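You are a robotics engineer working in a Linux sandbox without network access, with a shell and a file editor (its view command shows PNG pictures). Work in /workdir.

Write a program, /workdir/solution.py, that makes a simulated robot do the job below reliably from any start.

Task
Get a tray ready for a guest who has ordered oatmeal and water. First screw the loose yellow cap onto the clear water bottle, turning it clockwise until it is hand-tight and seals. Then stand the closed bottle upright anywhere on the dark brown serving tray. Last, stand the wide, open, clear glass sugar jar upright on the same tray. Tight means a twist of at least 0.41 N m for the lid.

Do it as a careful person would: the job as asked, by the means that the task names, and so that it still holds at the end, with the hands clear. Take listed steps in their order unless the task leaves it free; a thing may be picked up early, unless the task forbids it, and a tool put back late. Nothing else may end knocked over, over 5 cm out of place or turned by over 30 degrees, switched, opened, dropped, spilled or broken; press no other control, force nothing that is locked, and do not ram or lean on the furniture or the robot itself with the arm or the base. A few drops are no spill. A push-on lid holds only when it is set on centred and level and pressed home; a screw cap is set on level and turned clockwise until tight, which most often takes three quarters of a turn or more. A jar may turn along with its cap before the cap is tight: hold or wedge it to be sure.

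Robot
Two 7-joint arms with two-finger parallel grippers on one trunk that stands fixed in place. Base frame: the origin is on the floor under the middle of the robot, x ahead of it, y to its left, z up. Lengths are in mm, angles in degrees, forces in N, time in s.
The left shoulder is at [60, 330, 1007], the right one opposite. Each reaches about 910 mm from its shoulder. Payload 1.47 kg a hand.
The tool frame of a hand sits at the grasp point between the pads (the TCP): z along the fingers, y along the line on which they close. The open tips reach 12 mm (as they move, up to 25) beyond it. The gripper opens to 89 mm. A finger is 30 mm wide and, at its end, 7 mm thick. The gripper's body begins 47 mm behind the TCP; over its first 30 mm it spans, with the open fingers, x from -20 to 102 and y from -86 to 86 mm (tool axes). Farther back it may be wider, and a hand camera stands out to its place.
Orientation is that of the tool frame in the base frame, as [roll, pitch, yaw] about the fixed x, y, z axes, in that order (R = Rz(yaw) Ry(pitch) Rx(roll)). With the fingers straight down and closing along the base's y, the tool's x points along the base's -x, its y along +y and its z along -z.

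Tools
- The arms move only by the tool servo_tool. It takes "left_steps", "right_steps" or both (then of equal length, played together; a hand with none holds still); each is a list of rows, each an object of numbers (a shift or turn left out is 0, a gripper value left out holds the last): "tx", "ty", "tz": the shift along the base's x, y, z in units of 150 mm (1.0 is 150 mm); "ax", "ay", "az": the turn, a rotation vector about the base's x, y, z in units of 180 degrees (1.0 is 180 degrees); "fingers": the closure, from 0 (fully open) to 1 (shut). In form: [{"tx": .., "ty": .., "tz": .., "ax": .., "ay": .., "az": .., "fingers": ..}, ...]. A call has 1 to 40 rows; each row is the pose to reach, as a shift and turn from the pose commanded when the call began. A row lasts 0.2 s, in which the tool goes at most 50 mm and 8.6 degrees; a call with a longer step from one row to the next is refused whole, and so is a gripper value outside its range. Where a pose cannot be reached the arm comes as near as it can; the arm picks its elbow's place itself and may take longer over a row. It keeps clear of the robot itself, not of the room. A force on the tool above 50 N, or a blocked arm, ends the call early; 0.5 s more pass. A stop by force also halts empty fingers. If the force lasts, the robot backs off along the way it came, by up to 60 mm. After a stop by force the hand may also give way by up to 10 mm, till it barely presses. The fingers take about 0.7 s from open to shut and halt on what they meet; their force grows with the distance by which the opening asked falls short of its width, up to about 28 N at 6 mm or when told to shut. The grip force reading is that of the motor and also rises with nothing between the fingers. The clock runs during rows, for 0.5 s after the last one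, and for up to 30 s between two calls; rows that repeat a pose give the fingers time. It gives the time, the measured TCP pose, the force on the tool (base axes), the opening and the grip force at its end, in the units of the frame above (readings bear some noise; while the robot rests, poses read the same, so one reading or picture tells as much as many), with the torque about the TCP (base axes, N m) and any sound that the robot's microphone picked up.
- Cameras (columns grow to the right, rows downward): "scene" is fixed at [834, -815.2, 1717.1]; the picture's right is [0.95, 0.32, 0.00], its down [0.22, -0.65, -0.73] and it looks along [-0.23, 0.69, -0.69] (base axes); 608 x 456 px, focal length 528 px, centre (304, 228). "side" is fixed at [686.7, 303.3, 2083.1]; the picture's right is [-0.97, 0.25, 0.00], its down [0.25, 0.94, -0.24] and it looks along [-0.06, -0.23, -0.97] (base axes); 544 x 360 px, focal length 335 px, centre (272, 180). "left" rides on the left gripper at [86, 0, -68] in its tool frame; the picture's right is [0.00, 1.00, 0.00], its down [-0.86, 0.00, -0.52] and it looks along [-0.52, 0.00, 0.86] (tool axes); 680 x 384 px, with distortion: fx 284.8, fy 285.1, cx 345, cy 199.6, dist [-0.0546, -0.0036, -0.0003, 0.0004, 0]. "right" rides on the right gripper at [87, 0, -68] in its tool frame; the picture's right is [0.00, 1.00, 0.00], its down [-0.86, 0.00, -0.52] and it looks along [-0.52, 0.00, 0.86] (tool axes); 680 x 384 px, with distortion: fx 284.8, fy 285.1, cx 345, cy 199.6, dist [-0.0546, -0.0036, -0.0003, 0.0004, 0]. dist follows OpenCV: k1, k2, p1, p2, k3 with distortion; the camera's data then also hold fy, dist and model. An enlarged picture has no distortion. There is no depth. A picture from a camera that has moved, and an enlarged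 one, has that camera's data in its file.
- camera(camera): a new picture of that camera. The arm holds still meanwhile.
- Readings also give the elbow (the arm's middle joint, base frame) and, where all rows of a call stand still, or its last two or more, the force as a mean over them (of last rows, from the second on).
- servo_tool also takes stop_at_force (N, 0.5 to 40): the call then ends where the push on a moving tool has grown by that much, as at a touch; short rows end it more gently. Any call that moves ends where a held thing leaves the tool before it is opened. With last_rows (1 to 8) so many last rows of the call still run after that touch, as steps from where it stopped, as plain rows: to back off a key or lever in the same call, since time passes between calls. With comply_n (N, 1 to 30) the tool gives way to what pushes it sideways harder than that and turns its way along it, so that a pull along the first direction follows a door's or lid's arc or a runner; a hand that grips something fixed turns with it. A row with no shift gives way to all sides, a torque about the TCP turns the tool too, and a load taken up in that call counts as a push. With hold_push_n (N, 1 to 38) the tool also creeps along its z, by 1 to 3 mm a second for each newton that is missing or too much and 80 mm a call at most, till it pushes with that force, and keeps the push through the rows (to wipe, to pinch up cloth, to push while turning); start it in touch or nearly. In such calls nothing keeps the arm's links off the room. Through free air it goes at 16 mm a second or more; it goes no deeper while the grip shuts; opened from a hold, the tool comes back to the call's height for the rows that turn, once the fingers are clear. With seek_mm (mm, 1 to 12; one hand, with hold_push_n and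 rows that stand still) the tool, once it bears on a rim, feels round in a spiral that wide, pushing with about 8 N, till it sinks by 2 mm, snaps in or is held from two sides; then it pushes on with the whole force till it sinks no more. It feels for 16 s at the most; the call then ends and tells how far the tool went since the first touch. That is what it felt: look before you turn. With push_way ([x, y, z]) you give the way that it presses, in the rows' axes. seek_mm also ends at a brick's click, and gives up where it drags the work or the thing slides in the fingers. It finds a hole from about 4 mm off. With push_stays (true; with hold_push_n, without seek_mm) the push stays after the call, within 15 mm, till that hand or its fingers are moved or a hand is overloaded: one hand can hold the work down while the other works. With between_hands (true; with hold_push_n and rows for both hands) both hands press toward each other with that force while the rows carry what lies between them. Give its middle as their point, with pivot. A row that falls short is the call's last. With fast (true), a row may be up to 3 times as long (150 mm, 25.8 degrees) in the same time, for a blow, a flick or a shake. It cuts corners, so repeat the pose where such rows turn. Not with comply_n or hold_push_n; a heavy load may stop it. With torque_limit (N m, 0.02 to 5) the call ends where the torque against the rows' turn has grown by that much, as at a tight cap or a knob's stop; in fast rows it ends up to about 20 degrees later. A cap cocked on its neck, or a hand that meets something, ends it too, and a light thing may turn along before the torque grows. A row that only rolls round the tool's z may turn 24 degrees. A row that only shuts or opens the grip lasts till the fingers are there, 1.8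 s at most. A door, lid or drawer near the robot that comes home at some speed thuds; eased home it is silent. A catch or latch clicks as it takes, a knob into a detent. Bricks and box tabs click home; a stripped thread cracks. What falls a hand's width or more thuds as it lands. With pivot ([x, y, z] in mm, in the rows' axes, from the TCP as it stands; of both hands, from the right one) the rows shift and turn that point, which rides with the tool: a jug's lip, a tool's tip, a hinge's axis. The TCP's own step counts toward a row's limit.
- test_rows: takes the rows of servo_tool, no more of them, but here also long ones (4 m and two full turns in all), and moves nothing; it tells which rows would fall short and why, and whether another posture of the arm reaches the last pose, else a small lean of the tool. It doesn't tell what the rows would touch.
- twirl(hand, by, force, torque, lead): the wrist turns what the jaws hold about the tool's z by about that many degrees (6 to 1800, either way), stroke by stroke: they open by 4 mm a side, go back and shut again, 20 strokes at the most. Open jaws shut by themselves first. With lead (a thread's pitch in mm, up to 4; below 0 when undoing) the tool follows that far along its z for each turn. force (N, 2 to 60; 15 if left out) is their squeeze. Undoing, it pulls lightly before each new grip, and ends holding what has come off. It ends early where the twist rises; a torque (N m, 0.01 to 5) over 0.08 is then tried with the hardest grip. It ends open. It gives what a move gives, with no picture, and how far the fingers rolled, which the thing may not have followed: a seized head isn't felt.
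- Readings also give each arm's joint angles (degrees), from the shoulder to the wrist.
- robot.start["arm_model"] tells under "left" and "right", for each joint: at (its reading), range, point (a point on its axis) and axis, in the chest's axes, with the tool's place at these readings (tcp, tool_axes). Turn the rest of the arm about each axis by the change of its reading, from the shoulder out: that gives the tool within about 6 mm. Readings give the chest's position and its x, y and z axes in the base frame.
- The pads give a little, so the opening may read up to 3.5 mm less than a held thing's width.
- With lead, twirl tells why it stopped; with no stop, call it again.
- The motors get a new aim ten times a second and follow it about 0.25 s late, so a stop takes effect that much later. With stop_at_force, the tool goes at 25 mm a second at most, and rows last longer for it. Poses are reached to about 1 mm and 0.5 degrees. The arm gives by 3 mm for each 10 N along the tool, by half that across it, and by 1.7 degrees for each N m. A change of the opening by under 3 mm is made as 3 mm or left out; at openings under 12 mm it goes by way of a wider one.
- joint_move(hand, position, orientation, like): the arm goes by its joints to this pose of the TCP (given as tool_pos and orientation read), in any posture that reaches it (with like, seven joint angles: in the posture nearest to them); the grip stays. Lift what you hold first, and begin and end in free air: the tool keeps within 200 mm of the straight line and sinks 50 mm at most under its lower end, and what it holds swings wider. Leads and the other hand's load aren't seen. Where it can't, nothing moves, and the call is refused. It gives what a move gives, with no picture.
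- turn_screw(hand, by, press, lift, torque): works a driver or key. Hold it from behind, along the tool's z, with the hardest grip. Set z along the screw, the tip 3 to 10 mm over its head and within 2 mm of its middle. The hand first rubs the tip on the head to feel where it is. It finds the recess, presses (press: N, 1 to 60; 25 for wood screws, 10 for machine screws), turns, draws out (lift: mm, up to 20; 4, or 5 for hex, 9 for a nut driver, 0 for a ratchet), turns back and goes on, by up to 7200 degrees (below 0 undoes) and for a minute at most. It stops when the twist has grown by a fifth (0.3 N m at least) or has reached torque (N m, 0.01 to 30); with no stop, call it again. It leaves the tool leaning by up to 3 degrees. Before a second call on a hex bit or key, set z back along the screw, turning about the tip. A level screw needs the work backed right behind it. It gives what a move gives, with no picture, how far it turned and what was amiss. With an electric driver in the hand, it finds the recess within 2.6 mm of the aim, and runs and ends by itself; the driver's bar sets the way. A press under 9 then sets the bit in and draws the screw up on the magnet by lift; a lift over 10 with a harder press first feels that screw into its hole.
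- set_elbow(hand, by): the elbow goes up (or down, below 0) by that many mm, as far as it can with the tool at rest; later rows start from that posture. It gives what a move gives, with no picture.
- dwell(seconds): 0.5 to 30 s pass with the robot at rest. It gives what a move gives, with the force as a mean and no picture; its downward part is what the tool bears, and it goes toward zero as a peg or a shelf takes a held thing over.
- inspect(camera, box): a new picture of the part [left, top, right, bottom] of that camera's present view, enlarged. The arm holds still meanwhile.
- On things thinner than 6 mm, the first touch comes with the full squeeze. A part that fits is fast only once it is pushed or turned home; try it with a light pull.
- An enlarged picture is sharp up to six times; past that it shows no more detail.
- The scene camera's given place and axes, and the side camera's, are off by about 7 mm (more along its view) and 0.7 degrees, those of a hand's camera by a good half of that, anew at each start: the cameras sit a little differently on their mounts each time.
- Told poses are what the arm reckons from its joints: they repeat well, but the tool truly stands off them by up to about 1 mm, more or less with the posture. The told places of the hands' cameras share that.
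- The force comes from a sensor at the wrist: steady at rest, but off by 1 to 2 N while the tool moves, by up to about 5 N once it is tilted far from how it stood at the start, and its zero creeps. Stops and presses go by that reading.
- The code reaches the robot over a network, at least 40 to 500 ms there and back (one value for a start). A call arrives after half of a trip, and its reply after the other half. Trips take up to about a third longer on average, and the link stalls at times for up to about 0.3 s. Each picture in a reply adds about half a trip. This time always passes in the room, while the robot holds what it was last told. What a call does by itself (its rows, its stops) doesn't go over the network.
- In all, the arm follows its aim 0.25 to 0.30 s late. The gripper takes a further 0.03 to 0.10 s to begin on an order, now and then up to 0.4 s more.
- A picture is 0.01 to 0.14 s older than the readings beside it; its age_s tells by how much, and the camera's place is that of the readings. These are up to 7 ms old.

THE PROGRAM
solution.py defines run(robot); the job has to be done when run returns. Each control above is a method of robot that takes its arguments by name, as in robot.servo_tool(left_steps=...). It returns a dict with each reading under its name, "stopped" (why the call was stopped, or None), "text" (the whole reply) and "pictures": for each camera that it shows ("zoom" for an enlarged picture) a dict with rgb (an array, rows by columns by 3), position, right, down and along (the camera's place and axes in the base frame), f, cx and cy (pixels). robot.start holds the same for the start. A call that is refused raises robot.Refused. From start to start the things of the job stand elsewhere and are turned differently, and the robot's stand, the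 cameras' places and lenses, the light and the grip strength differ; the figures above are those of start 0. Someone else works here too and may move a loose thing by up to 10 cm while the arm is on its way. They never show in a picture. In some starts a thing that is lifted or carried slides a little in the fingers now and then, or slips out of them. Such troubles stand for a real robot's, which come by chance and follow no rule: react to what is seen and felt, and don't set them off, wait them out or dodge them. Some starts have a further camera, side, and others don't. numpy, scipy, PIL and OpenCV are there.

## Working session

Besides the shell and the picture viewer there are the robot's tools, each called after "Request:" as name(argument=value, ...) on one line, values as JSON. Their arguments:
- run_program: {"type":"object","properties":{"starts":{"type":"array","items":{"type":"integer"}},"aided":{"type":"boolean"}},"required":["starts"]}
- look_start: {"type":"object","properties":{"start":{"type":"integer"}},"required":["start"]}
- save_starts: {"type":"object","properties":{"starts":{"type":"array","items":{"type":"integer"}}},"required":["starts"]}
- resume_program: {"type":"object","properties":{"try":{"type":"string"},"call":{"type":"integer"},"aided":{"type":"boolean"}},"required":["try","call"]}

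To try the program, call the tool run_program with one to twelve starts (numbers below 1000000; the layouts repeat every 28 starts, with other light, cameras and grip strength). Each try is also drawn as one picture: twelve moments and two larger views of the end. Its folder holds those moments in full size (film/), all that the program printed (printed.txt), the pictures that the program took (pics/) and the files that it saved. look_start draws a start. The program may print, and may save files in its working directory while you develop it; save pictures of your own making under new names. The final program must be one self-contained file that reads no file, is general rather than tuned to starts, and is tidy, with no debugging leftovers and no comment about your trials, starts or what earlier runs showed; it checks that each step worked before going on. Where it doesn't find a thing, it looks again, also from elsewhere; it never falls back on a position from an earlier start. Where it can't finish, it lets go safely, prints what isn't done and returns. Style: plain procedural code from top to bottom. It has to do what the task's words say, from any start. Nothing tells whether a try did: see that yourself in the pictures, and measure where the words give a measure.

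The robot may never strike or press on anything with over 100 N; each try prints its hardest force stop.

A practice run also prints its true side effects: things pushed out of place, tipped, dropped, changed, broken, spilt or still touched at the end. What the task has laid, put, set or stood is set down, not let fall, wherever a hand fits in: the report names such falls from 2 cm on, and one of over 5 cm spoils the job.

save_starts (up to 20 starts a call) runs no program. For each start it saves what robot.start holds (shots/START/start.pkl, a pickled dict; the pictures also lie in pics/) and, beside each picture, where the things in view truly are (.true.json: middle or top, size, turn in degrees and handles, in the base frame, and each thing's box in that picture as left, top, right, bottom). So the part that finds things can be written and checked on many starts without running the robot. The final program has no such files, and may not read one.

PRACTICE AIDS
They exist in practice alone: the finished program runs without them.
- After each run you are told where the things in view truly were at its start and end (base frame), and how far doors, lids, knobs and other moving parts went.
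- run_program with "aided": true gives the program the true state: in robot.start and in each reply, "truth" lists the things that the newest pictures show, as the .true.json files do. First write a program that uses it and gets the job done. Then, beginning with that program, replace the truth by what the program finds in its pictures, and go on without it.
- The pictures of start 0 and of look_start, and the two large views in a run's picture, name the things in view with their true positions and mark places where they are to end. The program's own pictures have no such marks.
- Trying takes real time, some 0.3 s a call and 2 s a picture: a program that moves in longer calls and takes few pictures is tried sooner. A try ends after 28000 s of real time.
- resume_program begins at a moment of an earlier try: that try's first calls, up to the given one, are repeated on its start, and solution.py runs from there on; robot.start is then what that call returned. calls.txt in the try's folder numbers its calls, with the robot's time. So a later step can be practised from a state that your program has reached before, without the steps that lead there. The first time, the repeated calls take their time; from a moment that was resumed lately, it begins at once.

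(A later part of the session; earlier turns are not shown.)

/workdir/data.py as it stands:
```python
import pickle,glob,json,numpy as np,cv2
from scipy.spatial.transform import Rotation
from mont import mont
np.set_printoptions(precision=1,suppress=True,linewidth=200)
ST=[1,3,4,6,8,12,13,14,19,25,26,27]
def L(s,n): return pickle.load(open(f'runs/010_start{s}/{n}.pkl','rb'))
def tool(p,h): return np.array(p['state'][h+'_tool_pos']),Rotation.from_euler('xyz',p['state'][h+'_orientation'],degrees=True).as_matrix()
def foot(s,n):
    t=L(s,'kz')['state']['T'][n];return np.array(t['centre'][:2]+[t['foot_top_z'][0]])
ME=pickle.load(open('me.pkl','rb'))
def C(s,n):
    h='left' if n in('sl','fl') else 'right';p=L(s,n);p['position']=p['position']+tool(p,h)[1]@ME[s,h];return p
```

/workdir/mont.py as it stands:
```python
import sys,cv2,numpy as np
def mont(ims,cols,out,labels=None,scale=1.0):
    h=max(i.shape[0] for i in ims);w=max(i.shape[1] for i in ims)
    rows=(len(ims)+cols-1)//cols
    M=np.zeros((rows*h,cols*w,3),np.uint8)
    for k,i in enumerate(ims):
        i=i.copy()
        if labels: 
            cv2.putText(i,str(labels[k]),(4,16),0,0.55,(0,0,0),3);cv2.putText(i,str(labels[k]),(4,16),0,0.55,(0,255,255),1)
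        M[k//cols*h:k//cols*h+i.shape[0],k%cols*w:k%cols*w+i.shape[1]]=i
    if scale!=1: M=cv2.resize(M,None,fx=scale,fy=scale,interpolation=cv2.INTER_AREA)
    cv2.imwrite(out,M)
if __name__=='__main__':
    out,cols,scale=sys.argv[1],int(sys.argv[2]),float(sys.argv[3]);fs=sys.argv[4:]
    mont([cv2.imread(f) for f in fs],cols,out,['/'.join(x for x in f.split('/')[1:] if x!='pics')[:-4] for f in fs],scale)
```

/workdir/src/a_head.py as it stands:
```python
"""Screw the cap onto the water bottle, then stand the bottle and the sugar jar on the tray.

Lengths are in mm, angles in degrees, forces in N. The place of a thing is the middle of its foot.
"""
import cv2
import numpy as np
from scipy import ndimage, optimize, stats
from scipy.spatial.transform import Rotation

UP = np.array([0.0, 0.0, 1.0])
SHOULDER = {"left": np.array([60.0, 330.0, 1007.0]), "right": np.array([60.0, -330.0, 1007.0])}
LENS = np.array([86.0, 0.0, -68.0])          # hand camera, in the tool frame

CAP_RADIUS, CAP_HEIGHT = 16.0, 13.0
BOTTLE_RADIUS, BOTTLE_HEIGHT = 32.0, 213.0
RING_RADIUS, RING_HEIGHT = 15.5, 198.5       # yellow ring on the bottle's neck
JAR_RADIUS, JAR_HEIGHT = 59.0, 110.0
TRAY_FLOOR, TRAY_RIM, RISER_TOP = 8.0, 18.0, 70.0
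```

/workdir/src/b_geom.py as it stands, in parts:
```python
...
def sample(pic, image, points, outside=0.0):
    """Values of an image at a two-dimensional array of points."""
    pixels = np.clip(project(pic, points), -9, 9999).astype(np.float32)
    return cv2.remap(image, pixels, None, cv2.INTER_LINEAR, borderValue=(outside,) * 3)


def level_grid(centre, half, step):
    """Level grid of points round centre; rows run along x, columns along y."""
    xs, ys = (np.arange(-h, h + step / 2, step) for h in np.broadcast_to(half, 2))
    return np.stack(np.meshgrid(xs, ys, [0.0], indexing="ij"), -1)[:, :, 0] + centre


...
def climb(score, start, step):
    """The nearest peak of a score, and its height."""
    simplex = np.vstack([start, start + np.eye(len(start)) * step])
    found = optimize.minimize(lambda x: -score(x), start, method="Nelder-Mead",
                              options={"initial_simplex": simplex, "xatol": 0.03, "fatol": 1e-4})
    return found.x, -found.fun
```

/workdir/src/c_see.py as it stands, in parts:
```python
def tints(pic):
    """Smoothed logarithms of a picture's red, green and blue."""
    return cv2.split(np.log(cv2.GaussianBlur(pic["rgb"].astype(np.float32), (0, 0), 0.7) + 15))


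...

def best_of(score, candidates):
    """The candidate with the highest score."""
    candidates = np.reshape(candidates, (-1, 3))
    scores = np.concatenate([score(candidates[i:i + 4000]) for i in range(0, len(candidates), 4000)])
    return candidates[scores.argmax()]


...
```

View /workdir/v/a.png

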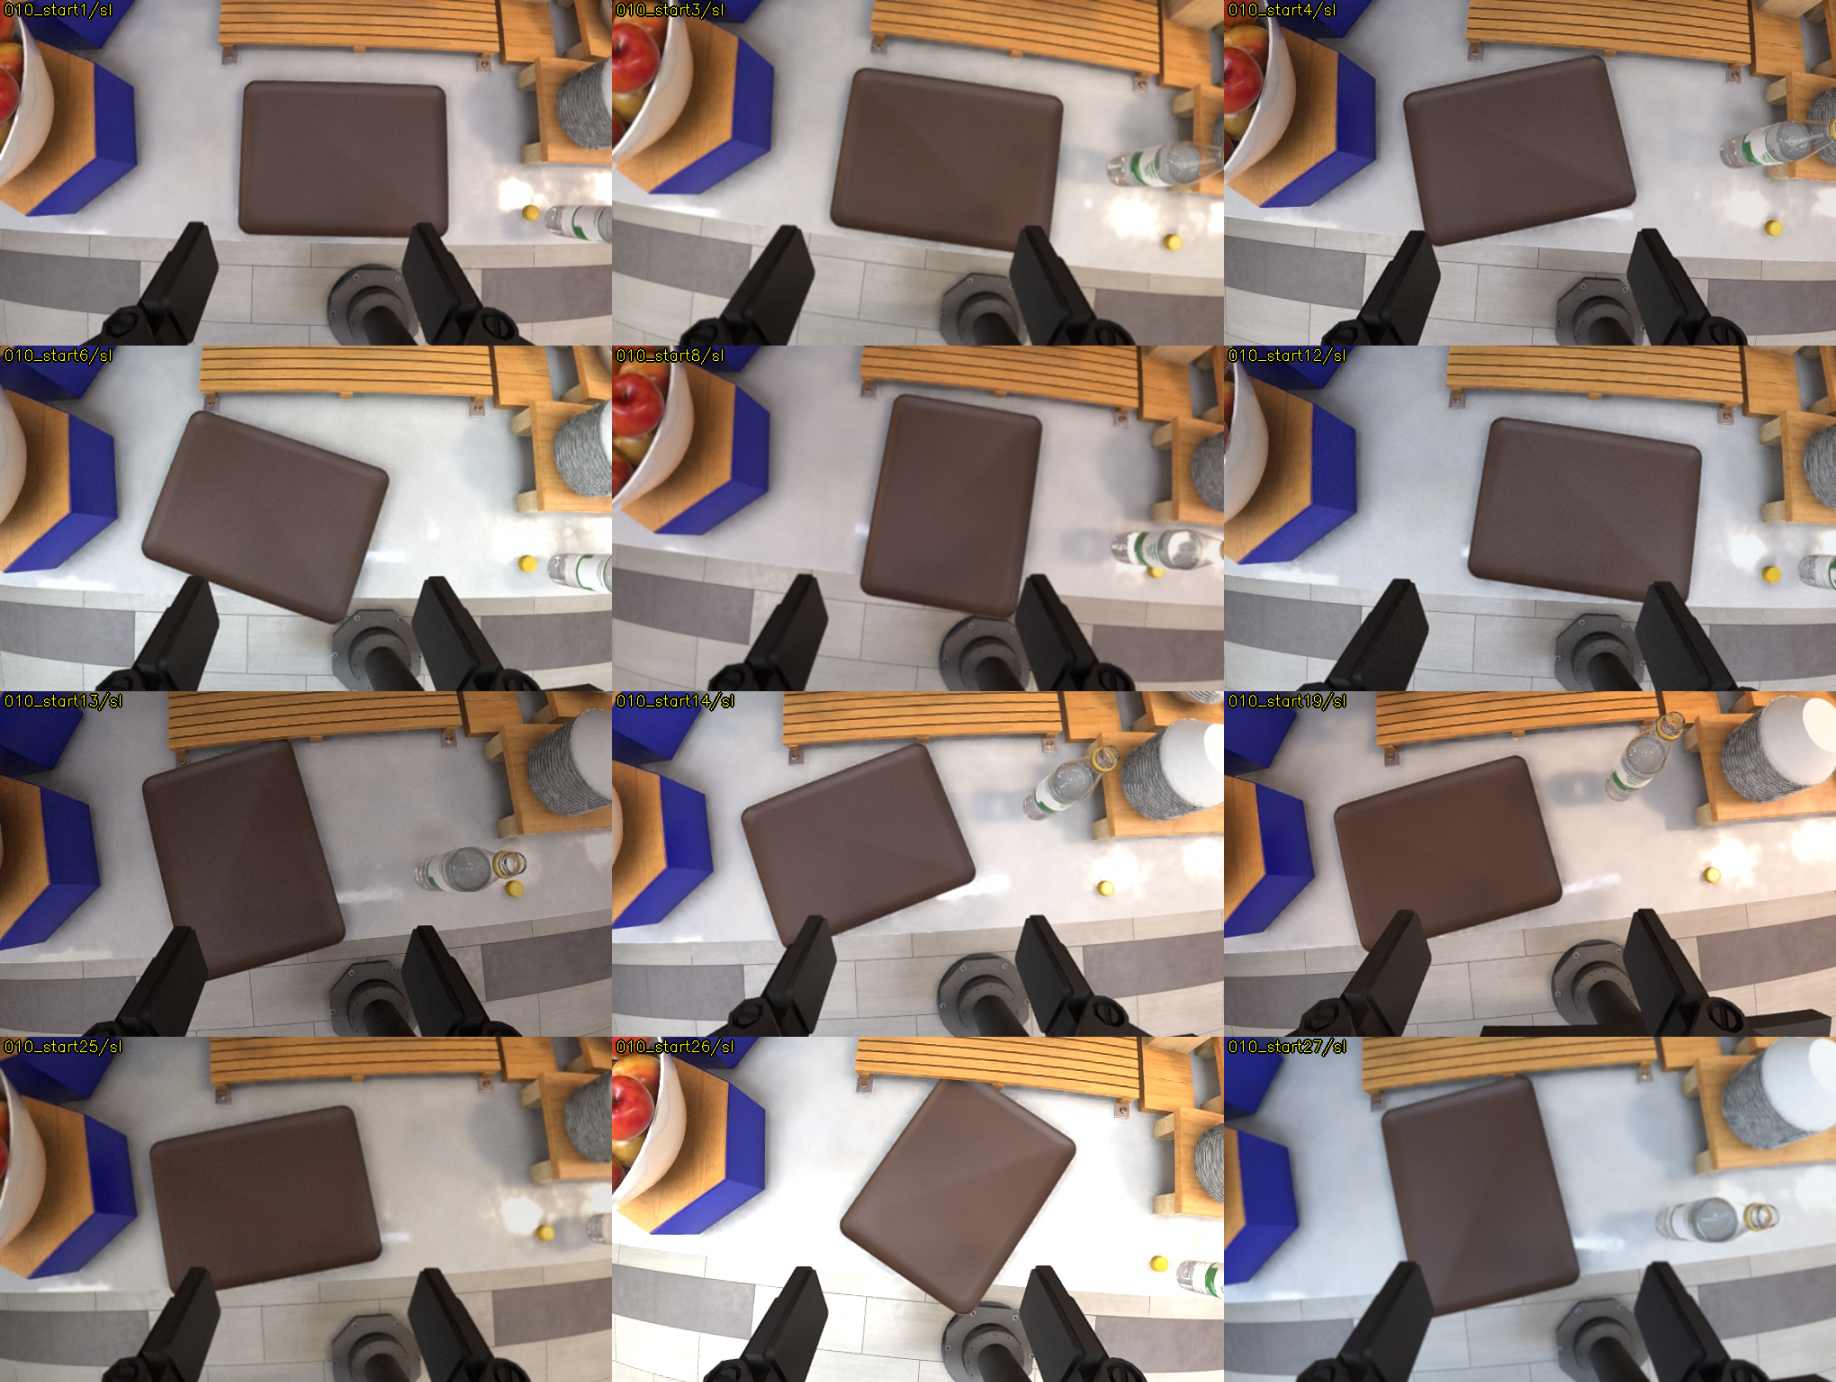

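View /workdir/v/b.png

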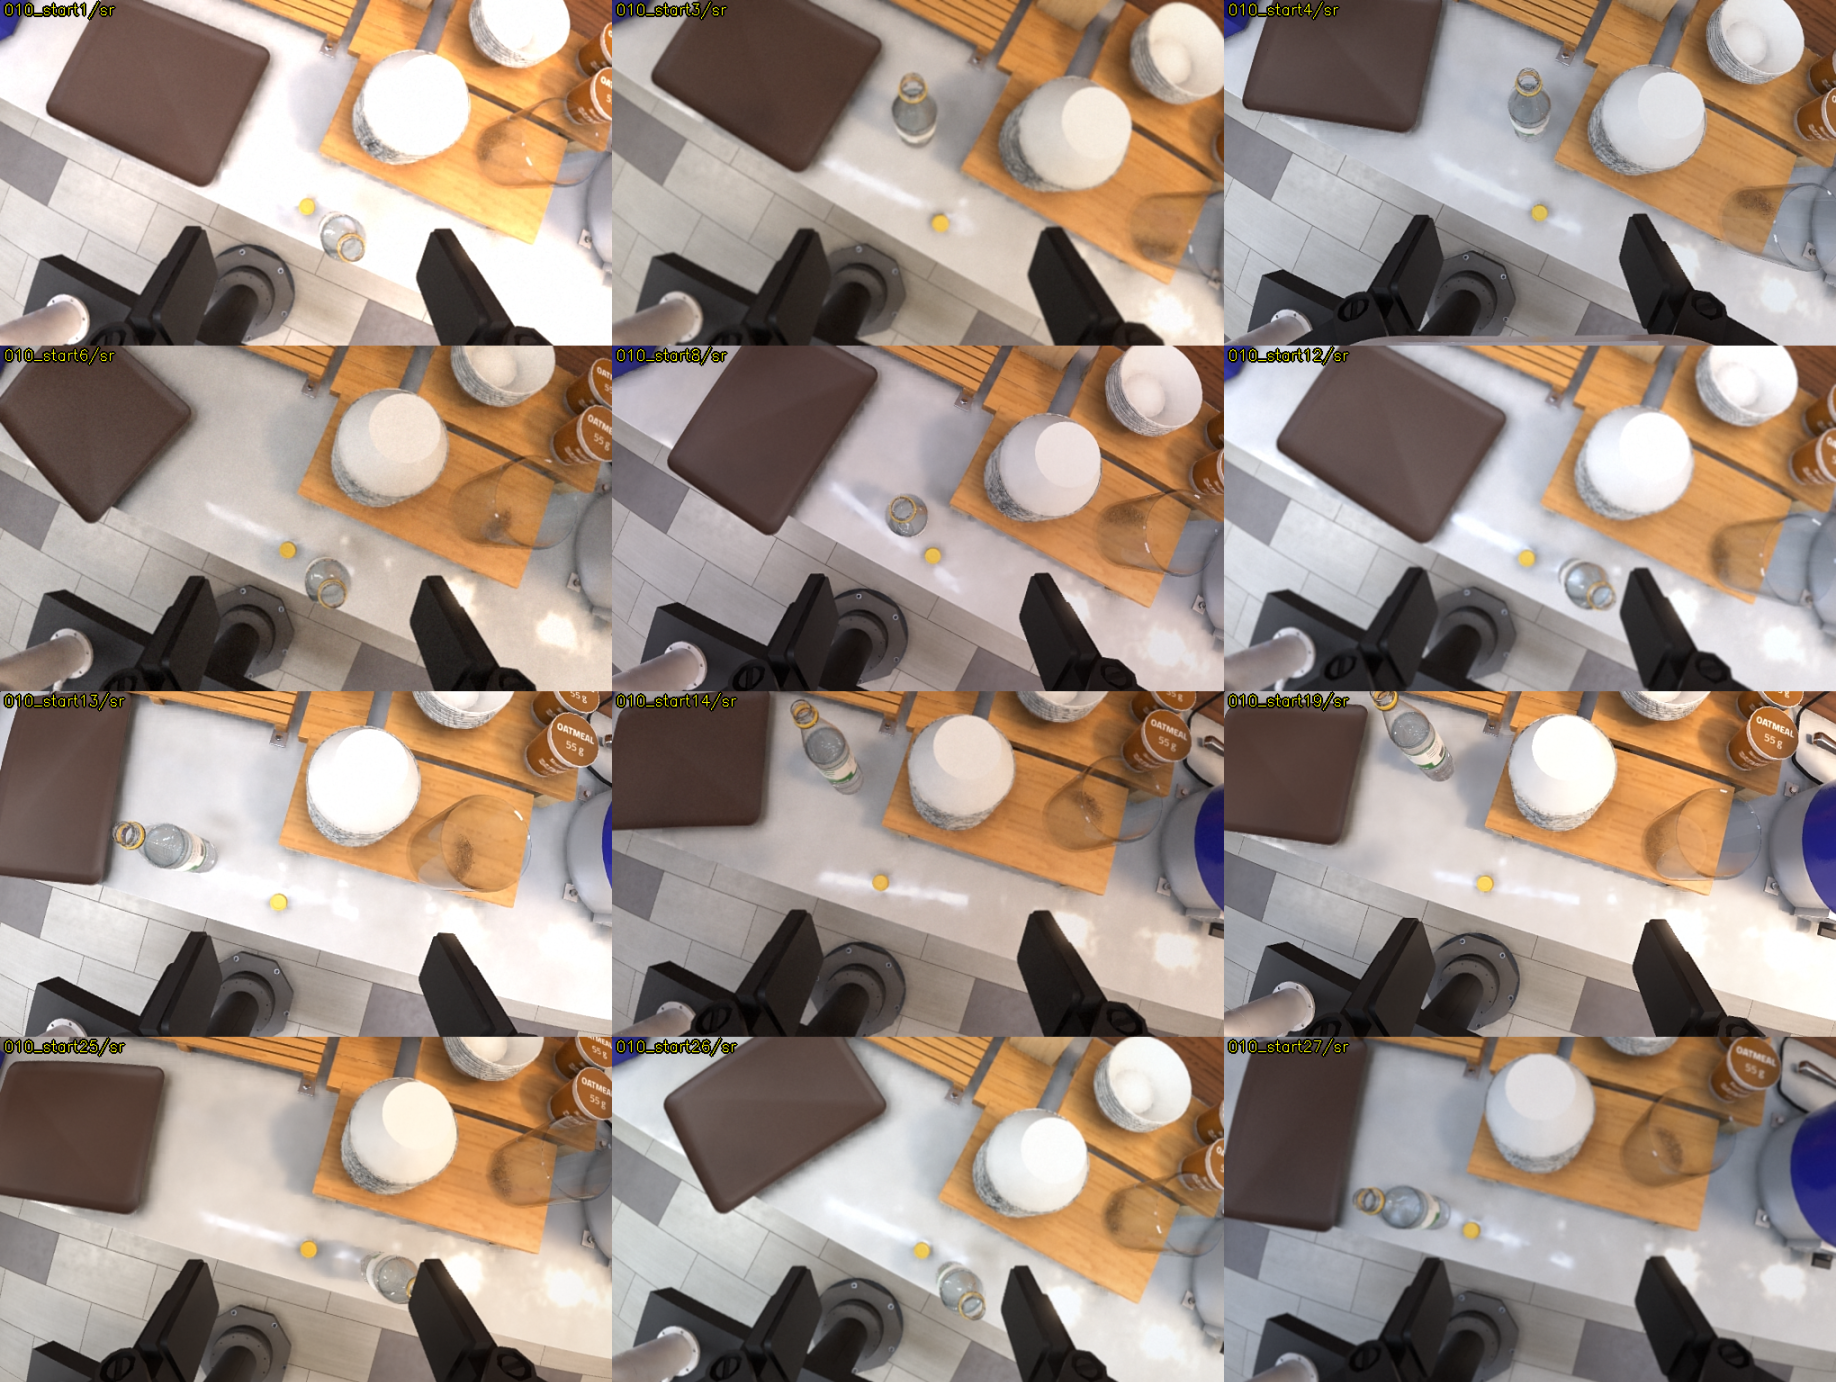

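```bash
cd /workdir && ls runs/005_start0 runs/009_start0 && python3 mont.py v/a.png 3 0.9 runs/005_start0/{cap,held,heldz,bl,bl2,neck,neckz,seatz,tightz}.png runs/009_start0/{tc,tright2,tright8}.png; python3 - <<'E'
import pickle
d=pickle.load(open('shots/0/start.pkl','rb'))
print(d['arm_model']['left']['range'],d['arm_model']['right']['range'])
print([k for k in d])
E
```

```text
runs/005_start0:
bl.pkl
bl.png
bl2.pkl
bl2.png
br.pkl
br.png
br2.pkl
br2.png
calls.txt
cap.pkl
cap.png
capz.pkl
capz.png
film
film.png
held.pkl
held.png
heldz.pkl
heldz.png
neck.pkl
neck.png
neckz.pkl
neckz.png
pics
printed.txt
seat.pkl
seat.png
seatz.pkl
seatz.png
sl.pkl
sl.png
solution.py
sr.pkl
sr.png
tight.pkl
tight.png
tightz.pkl
tightz.png

runs/009_start0:
calls.txt
film
film.png
j0.pkl
j0.png
pics
printed.txt
solution.py
ta.pkl
ta.png
tb.pkl
tb.png
tc.pkl
tc.png
tleft1.pkl
tleft1.png
tleft2.pkl
tleft2.png
tright1.pkl
tright1.png
tright2.pkl
tright2.png
tright3.pkl
tright3.png
tright4.pkl
tright4.png
tright5.pkl
tright5.png
tright6.pkl
tright6.png
tright7.pkl
tright7.png
tright8.pkl
tright8.png
[[-175.0, 175.0], [-116.0, 118.0], [-175.0, 175.0], [-3.0, 181.0], [-175.0, 175.0], [-95.0, 178.0], [-175.0, 175.0]] [[-175.0, 175.0], [-116.0, 118.0], [-175.0, 175.0], [-3.0, 181.0], [-175.0, 175.0], [-95.0, 178.0], [-175.0, 175.0]]
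['stopped', 'text', 'clock', 'left_tool_pos', 'left_orientation', 'left_force', 'left_moment', 'left_width', 'left_finger_force', 'left_joint angles', 'left_elbow', 'right_tool_pos', 'right_orientation', 'right_force', 'right_moment', 'right_width', 'right_finger_force', 'right_joint angles', 'right_elbow', 'chest position', 'chest axes', 'pictures', 'arm_model']
```

View /workdir/v/a.png

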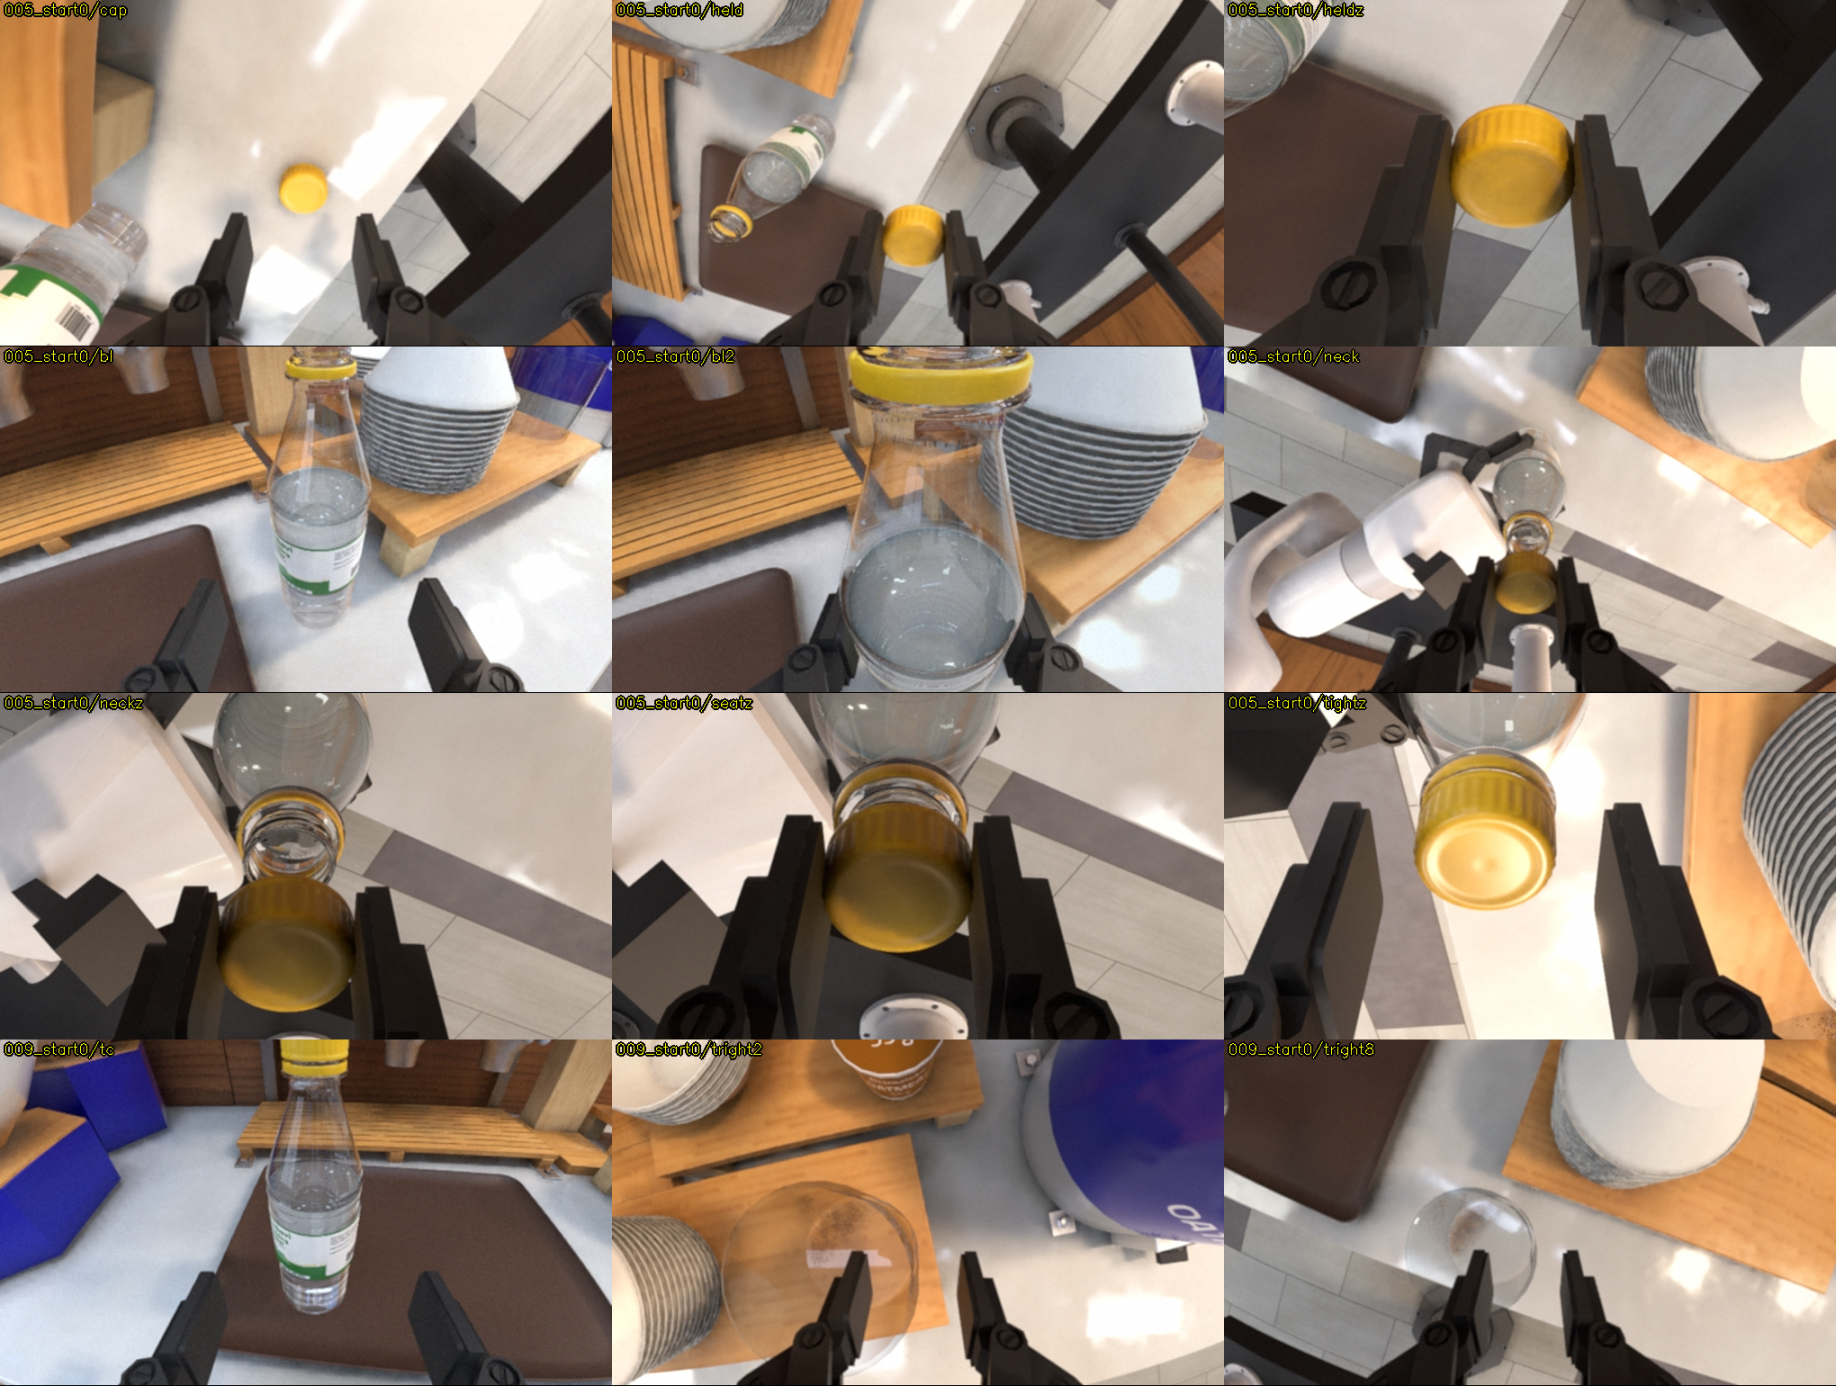

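```bash
cd /workdir && ls runs && grep -h -i -A3 "twirl\|rolled\|seek\|sank" runs/00[5-8]*/printed.txt | cut -c1-420 | head -50; sed -n 1,12p runs/006_start0/calls.txt | cut -c1-200
```

```text
003_start0
004_start0
005_start0
006_start0
007_start0
008_start0
009_start0
010_start1
010_start12
010_start13
010_start14
010_start19
010_start25
010_start26
010_start27
010_start3
010_start4
010_start6
010_start8
-- twirl t 117.1 stop None pics []
   >> ['fingers rolled: 647.0', 'strokes: 8']
    right [567.6, -82.8, 1101.7] [-179.5, 0.0, 81.9] F [0.0, 0.3, -0.1] M [-0.05, 0.0, -0.01] w 47.5 0.0 q [14.9, 20.5, 15.0, 68.8, -4.9, 91.7, -53.0]
    left [569.1, -85.0, 970.1] [179.8, -78.1, -39.0] F [1.7, 0.9, 1.3] M [0.22, 0.21, -0.08] w 62.5 1.4 q [41.2, 30.8, -2.5, 126.3, -0.5, -55.2, 1.6]
[{'name': 'water bottle', 'centre': [567.0, -83.0, 971.0], 'size': [64.0, 64.0, 213.0], 'yaw': -108.0, 'tilt': 0, 'foot_top_z': [865.0, 1078.0]}, {'name': 'serving tray', 'centre': [692.0, 259.0, 874.0], 'size': [400.0, 300.0, 18.0], 'yaw': 87.0, 'tilt': 0, 'foot_top_z': [865.0, 883.0]}, {'name': 'brown sugar jar', 'centre': [736.0, -426.0, 990.0], 'size': [120.0, 116.0, 110.0], 'yaw': -146.0, 'tilt': 0, 'foot_top_z'
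--
-- seek t 71.3 stop None pics []
   >> ["right joints allow a turn about the tool's z of: [180.0, -180.0]", 'the right tool went since the first touch: [-1.4, -1.9, -0.1]']
    right [569.4, -88.8, 1097.8] [179.6, -0.5, 24.7] F [2.5, 0.9, 4.5] M [-0.39, -0.14, 0.02] w 31.5 27.9 q [24.9, 18.5, 0.8, 71.9, -0.7, 89.2, 0.9]
      [([570.0, -89.0, 1078.0], -89.0, 1), ([570.0, -87.0, 972.0], 175.0, 1)]
-- twirl t 97.2 stop the twist at the wrist rose to the torque asked for pics []
[0.1, 0.3, -0.1]
right_mean force: [0.05, 0.22, -0.1]
right_moment: [-0.04, 0.02, 0.0]
--
fingers rolled: 239.0
strokes: 4
stopped: the twist at the wrist rose to the torque asked for
    right [570.0, -87.2, 1094.4] [179.3, 0.8, 5.3] F [0.1, 0.3, -0.1] M [-0.04, 0.02, 0.0] w 47.2 0.2 q [23.6, 20.5, 2.8, 69.2, -1.4, 91.4, 20.9]
1 3.5 s joint_move
2 7.1 s joint_move
3 7.2 s camera
4 7.4 s camera
5 9.5 s servo_tool
6 12.9 s servo_tool
7 15.0 s servo_tool
8 15.1 s camera
9 15.3 s inspect
10 16.6 s servo_tool
11 19.4 s servo_tool
12 20.7 s servo_tool
```

```bash
cd /workdir && cut -c1-230 runs/007_start0/printed.txt | head -60; echo ======; cut -c1-230 runs/008_start0/printed.txt | head -50; tail -28 runs/008_start0/solution.py
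```

```text
-- grip t 53.5 stop None pics []
    left [568.7, -85.6, 970.5] [179.4, -78.1, -38.6] F [0.3, -0.8, 0.7] M [0.23, 0.28, 0.0] w 61.5 23.5 q [41.3, 30.7, -2.5, 126.3, -0.5, -55.1, 1.6]
-- seek t 71.3 stop None pics []
   >> ["right joints allow a turn about the tool's z of: [180.0, -180.0]", 'the right tool went since the first touch: [-1.4, -1.9, -0.1]']
    right [569.4, -88.8, 1097.8] [179.6, -0.5, 24.7] F [2.5, 0.9, 4.5] M [-0.39, -0.14, 0.02] w 31.5 27.9 q [24.9, 18.5, 0.8, 71.9, -0.7, 89.2, 0.9]
      [([570.0, -89.0, 1078.0], -89.0, 1), ([570.0, -87.0, 972.0], 175.0, 1)]
-- twirl t 97.2 stop the twist at the wrist rose to the torque asked for pics []
[0.1, 0.3, -0.1]
right_mean force: [0.05, 0.22, -0.1]
right_moment: [-0.04, 0.02, 0.0]
right_width: 47.2
right_finger_force: 0.2
right_joint angles: [23.6, 20.5, 2.8, 69.2, -1.4, 91.4, 20.9]
right_elbow: [198.0, -267.0, 1262.8]
chest position: [0.0, 0.0, 1007.0]
chest axes: [[1.0, 0.0, 0.0], [0.0, 1.0, 0.0], [0.0, 0.0, 1.0]]
fingers rolled: 239.0
strokes: 4
stopped: the twist at the wrist rose to the torque asked for
    right [570.0, -87.2, 1094.4] [179.3, 0.8, 5.3] F [0.1, 0.3, -0.1] M [-0.04, 0.02, 0.0] w 47.2 0.2 q [23.6, 20.5, 2.8, 69.2, -1.4, 91.4, 20.9]
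    left [568.9, -85.4, 970.6] [178.8, -78.1, -38.1] F [1.0, -0.8, 0.9] M [0.09, 0.24, -0.14] w 61.5 23.5 q [41.2, 30.8, -2.4, 126.3, -0.6, -55.2, 1.8]
      [([571.0, -87.0, 1075.0], 6.0, 0), ([571.0, -87.0, 972.0], 175.0, 0)]
-- grip t 99.1 stop None pics []
    right [570.0, -86.9, 1094.5] [179.4, 0.8, 5.3] F [0.2, 0.9, 0.2] M [0.06, 0.02, 0.01] w 31.2 28.6 q [23.5, 20.4, 2.8, 69.3, -1.2, 91.3, 20.9]
0 4.9 [0.1, 0.5, 0.2] [-0.01, 0.03, 0.14] -0.29 None []
1 4.2 [-0.2, 0.0, -0.1] [-0.02, 0.08, 0.4] -0.53 None []
2 3.5 [-0.1, -0.2, 0.1] [-0.17, 0.04, 0.47] -0.62 None []
3 2.5 [-1.1, -0.6, 0.3] [-0.09, 0.14, 0.68] -0.82 None []
4 1.7 [-0.5, -0.5, 0.4] [-0.1, 0.19, 0.72] -0.8 None []
5 0.9 [-0.1, -0.3, 0.3] [0.01, 0.1, 0.7] -0.76 None []
      [([571.0, -87.0, 1075.0], 3.0, 0), ([570.0, -87.0, 972.0], 174.0, 0)]
6 -0.3 [-1.2, -0.6, 0.2] [-0.09, 0.16, 0.74] -0.81 None []
7 -1.1 [-0.4, -0.6, 0.1] [-0.06, 0.11, 0.7] -0.77 None []
8 -2.3 [-1.1, -0.1, 0.5] [-0.16, 0.13, 0.71] -0.81 None []
9 -3.2 [-0.6, 0.5, 0.3] [-0.15, 0.19, 0.68] -0.8 None []
10 -4.1 [-0.7, 0.0, 0.3] [-0.11, 0.16, 0.72] -0.77 None []
11 -5.2 [-0.4, 0.1, 0.1] [-0.18, 0.22, 0.74] -0.8 None []
      [([571.0, -87.0, 1075.0], 0.0, 0), ([570.0, -87.0, 972.0], 174.0, 0)]
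12 -6.2 [-0.5, 0.0, 0.1] [-0.07, 0.09, 0.73] -0.82 None []
13 -7.4 [-0.3, 0.0, 0.1] [-0.08, 0.09, 0.74] -0.85 None []
14 -8.1 [-1.3, -0.2, 0.3] [-0.11, 0.16, 0.73] -0.84 None []
15 -9.2 [-0.5, -0.1, -0.1] [-0.02, 0.06, 0.74] -0.85 None []
16 -10.3 [-0.4, 0.3, 0.3] [-0.08, 0.13, 0.74] -0.84 None []
17 -11.1 [-1.6, 0.0, 0.0] [-0.08, 0.1, 0.73] -0.78 None []
      [([571.0, -87.0, 1075.0], -1.0, 0), ([571.0, -87.0, 972.0], 174.0, 0)]
18 -12.3 [-0.5, 0.1, 0.3] [-0.07, 0.14, 0.71] -0.74 None []
19 -13.1 [-0.6, 0.7, 0.3] [-0.05, 0.14, 0.74] -0.74 None []
20 -14.4 [-0.4, 0.5, -0.1] [-0.06, 0.05, 0.71] -0.72 None []
21 -15.2 [-0.1, 0.3, 0.0] [-0.04, 0.07, 0.7] -0.67 None []
22 -16.5 [-0.3, 0.2, -0.1] [-0.02, 0.04, 0.67] -0.64 None []
23 -17.3 [-0.4, 1.4, -0.1] [0.02, 0.09, 0.68] -0.66 None []
      [([571.0, -88.0, 1075.0], 0.0, 0), ([570.0, -87.0, 972.0], 174.0, 0)]
======
-- grip t 53.5 
    left [569.4, -85.3, 970.4] [179.3, -78.0, -38.6] F [0.7, -1.0, -1.5] M [0.22, 0.28, 0.02] w 61.5 23.6 q [41.2, 30.7, -2.5, 126.3, -0.5, -55.0, 1.7]
[0, 5, 0] [570.5, -81.2, 1104.2] [-0.1, 0.0, 0.7] [570.5, -81.1, 1104.2] [-0.4, -0.2, 4.7] [-0.07, 0.03, -0.01]
      [([571.0, -81.0, 1084.0], -89.0, 0), ([571.0, -86.0, 971.0], 174.0, 0)]
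[0, 3.5, 0] [570.4, -82.5, 1104.4] [-0.2, 0.5, 0.5] [570.2, -82.5, 1104.3] [-0.5, 0.2, 5.7] [-0.15, 0.03, -0.01]
      [([571.0, -82.0, 1084.0], -89.0, 0), ([571.0, -86.0, 971.0], 174.0, 0)]
[-3.5, 0, 0] [567.1, -86.8, 1104.4] [0.1, 0.2, 0.5] [566.9, -86.8, 1104.3] [0.1, 0.2, 4.0] [-0.06, -0.01, 0.0]
      [([567.0, -86.0, 1085.0], -89.0, 1), ([571.0, -86.0, 971.0], 174.0, 0)]
[0, 2.5, 0] [570.8, -85.2, 1104.4] [0.1, 0.2, 0.6] [570.4, -85.2, 1104.4] [0.1, 0.4, 4.5] [-0.1, -0.01, -0.01]
      [([571.0, -85.0, 1085.0], -89.0, 0), ([571.0, -86.0, 971.0], 174.0, 0)]
[2, 0, 0] [572.3, -85.8, 1104.2] [0.1, -0.3, 0.4] [572.0, -85.8, 1104.1] [-0.3, -0.3, 4.5] [0.0, 0.07, -0.01]
      [([573.0, -86.0, 1084.0], -89.0, 0), ([571.0, -86.0, 971.0], 174.0, 0)]
[0, -1.5, 0] [570.8, -86.7, 1097.7] [0.5, 0.7, 0.5] [570.7, -86.9, 1097.7] [-0.4, 0.8, 5.6] [-0.02, 0.11, -0.04]
      [([571.0, -87.0, 1078.0], -88.0, 0), ([571.0, -86.0, 971.0], 174.0, 0)]
[0, 0, 0] [570.4, -87.0, 1097.7] [0.4, -0.3, 0.7] [570.3, -86.9, 1097.7] [0.3, -1.2, 4.5] [-0.41, -0.09, 0.01]
      [([571.0, -87.0, 1078.0], -88.0, 1), ([571.0, -86.0, 971.0], 174.0, 0)]
    try: return snap(robot,c,name,[max(0,u-r),max(0,v-r),min(W,u+r),min(H,v+r)])
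    except robot.Refused as e: print('refused',e)
def begin(robot):
    note(robot.start)
    for t in robot.start.get('truth',[]) or []: S.setdefault('T',{})[t['name']]=t
SH={'left':np.array([60,330.]),'right':np.array([60,-330.])}
def bearing(h,p): d=np.array(p[:2])-SH[h];return np.degrees(np.arctan2(d[1],d[0]))
def jm(robot,h,p,tilt,roll=0):
    b=bearing(h,p);R=axes(b,tilt,roll)
    like=[b if h=='right' else -b,0,0,80+tilt*.6,0,80-tilt,roll]
    note(robot.joint_move(hand=h,position=[float(x) for x in p],orientation=Rot.from_matrix(R).as_euler('xyz',degrees=True).tolist(),like=[float(x) for x in like]),'jm');show(h)
def rad(robot,h,p,tilt,roll=0,**o): return move(robot,h,p,axes(bearing(h,p),tilt,roll),**o)
def extra(r):
    print('   >>',[l for l in r['text'].split('\n') if not l.startswith(('left_','right_','chest','clock'))])
def tr(robot,k):
    snap(robot,'right','t%s'%k);print('     ',[(t['centre'],t['yaw'],t['tilt']) for t in (truth('lid'),truth('water bottle'))])
def run(robot):
    begin(robot)
    U=np.array([0,0,1.])
    grip(robot,'left',1)
    p,R=pose('right');p=np.array([570.4,-86.4,p[2]])
    for d in ([0,5,0],[0,3.5,0],[-3.5,0,0],[0,2.5,0],[2,0,0],[0,-1.5,0],[0,0,0]):
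        move(robot,'right',pose('right')[0]+U*12,R,speed=20,stop_at_force=8)
        move(robot,'right',p+d+U*3,R,speed=20)
        r=note(robot.servo_tool(right_steps=[{'tz':-k*1.2/150} for k in range(1,14)],stop_at_force=4))
        print(d,S['right_tool_pos'],S['right_force'],end=' ')
        r=note(robot.servo_tool(right_steps=[{}]*10,hold_push_n=5))
        print(S['right_tool_pos'],S['right_force'],S['right_moment']);tr(robot,'a')
```

```bash
cd /workdir && python3 - <<'E'
s=open('src/c_see.py').read()
i=s.index('def best_of')
s=s[:i]+'''def tray_score(pics, reach):
    """Score for poses (x, y, counter height, yaw) of the tray: dark within its rim, light beyond."""
    images = [tints(pic)[0] for pic in pics]
    along = np.linspace(-0.8, 0.8, 12)
    normals = np.repeat([1, 1j, -1, -1j], len(along))
    square = normals * (1 + 1j * np.tile(along, 4))
    rim = square.real * TRAY_HALF[0] + 1j * square.imag * TRAY_HALF[1]

    def score(poses):
        poses = np.reshape(poses, (-1, 1, 4))
        sides = [(rim + k * normals) * np.exp(1j * np.radians(poses[..., 3])) for k in (-reach, reach)]
        inner, outer = (poses[..., :3] + np.dstack([s.real, s.imag, np.full(s.shape, TRAY_RIM)]) for s in sides)
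        step = np.nan_to_num([sample(pic, image, outer, np.nan) - sample(pic, image, inner, np.nan)
                              for pic, image in zip(pics, images)])
        step = np.clip(step - 0.1, 0, 0.6)
        return (step / 0.6).mean((0, 2))
    return score


def peaks(score, candidates, count=1):
    """The candidates with the highest scores, well apart from each other."""
    candidates = np.reshape(candidates, (-1, np.shape(candidates)[-1]))
    scores = np.concatenate([score(candidates[i:i + 4000]) for i in range(0, len(candidates), 4000)])
    found = []
    for _ in range(count):
        found.append(candidates[scores.argmax()])
        scores[np.linalg.norm(candidates - found[-1], axis=1) < 15] = -1
    return found


def refine(score, foot, free=2):
    """Climb from a foot in its first two or three coordinates; gives the foot and its score."""
    found, height = climb(lambda x: score(np.r_[x, foot[free:]])[0], foot[:free], 1.0)
    return np.r_[found, foot[free:]], height
'''
open('src/c_see.py','w').write(s)
s=open('src/a_head.py').read()
s=s.replace("TRAY_FLOOR, TRAY_RIM, RISER_TOP = 8.0, 18.0, 70.0","TRAY_HALF = np.array([200.0, 150.0])\nTRAY_FLOOR, TRAY_RIM, RISER_TOP = 8.0, 16.0, 70.0")
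open('src/a_head.py','w').write(s)
E
cat > t2.py <<'E'
from data import *
import time
exec(''.join(open('src/'+f+'.py').read() for f in ('a_head','b_geom','c_see')))
ims=[]
for s in ST:
    sl,sr=C(s,'sl'),C(s,'sr');T=foot(s,'serving tray');yaw=L(s,'kz')['state']['T']['serving tray']['yaw'];o=[]
    t0=time.time()
    g=np.mgrid[-180:181:15,-240:241:15,0:1,-90:90:6].reshape(4,-1).T+[tool(sl,'left')[0][0]+90,330,865,60]
    for pics in ([sl],[sl,sr],[sr]):
        p=peaks(tray_score(pics,15),g)[0]
        for r in (6,2): p,q=climb(lambda x:tray_score(pics,r)(x)[0],p,4.)
        o+=[np.r_[p[:3]-T,(p[3]-yaw+90)%180-90],'%.2f %.2f'%(q,tray_score(pics,6)(p)[0])]
    print(s,*o,round(time.time()-t0,1))
    r,gr,b=tints(sr)
    G=level_grid([tool(sr,'right')[0][0]+100,-150,T[2]+70],[220,350],4)
    w=sample(sr,r-b,G);lr=sample(sr,r,G)
    im=sample(sr,sr['rgb'],G)[::-1,::-1,::-1]
    m=(w>0.45)&(lr>np.median(lr)-0.25)
    m=ndimage.binary_opening(m,np.ones((3,3)))
    ims+=[np.hstack([im,np.dstack([m[::-1,::-1]*255]*3).astype(np.uint8)])]
mont(ims,4,'v/a.png',ST,1.3)
E
python3 t2.py
```

```text
1 [ 2.3  1.  -3.  -0.2] 0.70 0.84 [ 4.1  0.3 -4.8 -0.1] 0.48 0.80 [ 6.5  0.3 -5.8 -0.5] 0.56 0.78 4.3
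3 [ 4.1  0.9 -2.4 -0.1] 0.64 0.84 [ 2.5  1.3 -0.9 -0.1] 0.39 0.71 [ 0.4 -5.6  4.5  0.3] 0.30 0.58 2.1
4 [ 2.2  1.2 -1.5  0.9] 0.76 0.86 [1.1 2.5 2.3 0.7] 0.42 0.70 [  1.  -15.3  16.6   0.7] 0.43 0.59 2.0
6 [-0.1 -0.3 -3.3  0.2] 0.69 0.82 [ 0.2 -0.3 -3.8  0.3] 0.48 0.59 [ 0.9 -6.9  2.1  0.2] 0.30 0.41 4.0
8 [ 4.8  2.4 -3.4  0.3] 0.52 0.71 [ 3.6  3.1 -1.2  0.3] 0.45 0.65 [ 3.4 -2.5  4.5  0.8] 0.39 0.59 2.0
12 [-2.1 -0.5 -2.6 -0.2] 0.74 0.87 [-0.7 -0.6 -2.3 -0.1] 0.48 0.81 [ 2.2  3.7 -5.5  0.1] 0.42 0.69 2.2
13 [ 1.1  1.1 -2.3  0.2] 0.62 0.70 [ 2.5  1.3 -1.3  0.4] 0.35 0.52 [ 10.  -13.1  -4.1  -0.1] 0.31 0.45 2.8
14 [ 2.5  3.4 -1.3  0.2] 0.69 0.86 [ 3.   3.6 -1.5  0.2] 0.44 0.63 [ 10.9 -10.9  -3.7   0.3] 0.28 0.48 1.9
19 [ 0.1  1.5 -3.   0.4] 0.67 0.82 [ 1.   1.9 -3.4  0.3] 0.46 0.64 [  7.7 -12.3  -7.5  -0.3] 0.39 0.55 1.8
25 [ 4.2 -1.9 -2.8  0. ] 0.58 0.79 [-0.6 -2.9 -3.5  0.1] 0.32 0.60 [ 0.3 -7.8 -3.   0.1] 0.40 0.57 1.9
26 [ 3.3 -0.9 -2.1  0.6] 0.70 0.76 [1.1 3.  3.5 0.4] 0.36 0.68 [0.7 6.  1.  0.4] 0.44 0.55 1.9
27 [ 4.9 -0.6 -4.3 -0.3] 0.49 0.72 [ 3.5 -0.8 -3.5 -0.2] 0.33 0.54 [ 1.9  0.6 -3.2  0.6] 0.28 0.44 2.1
```

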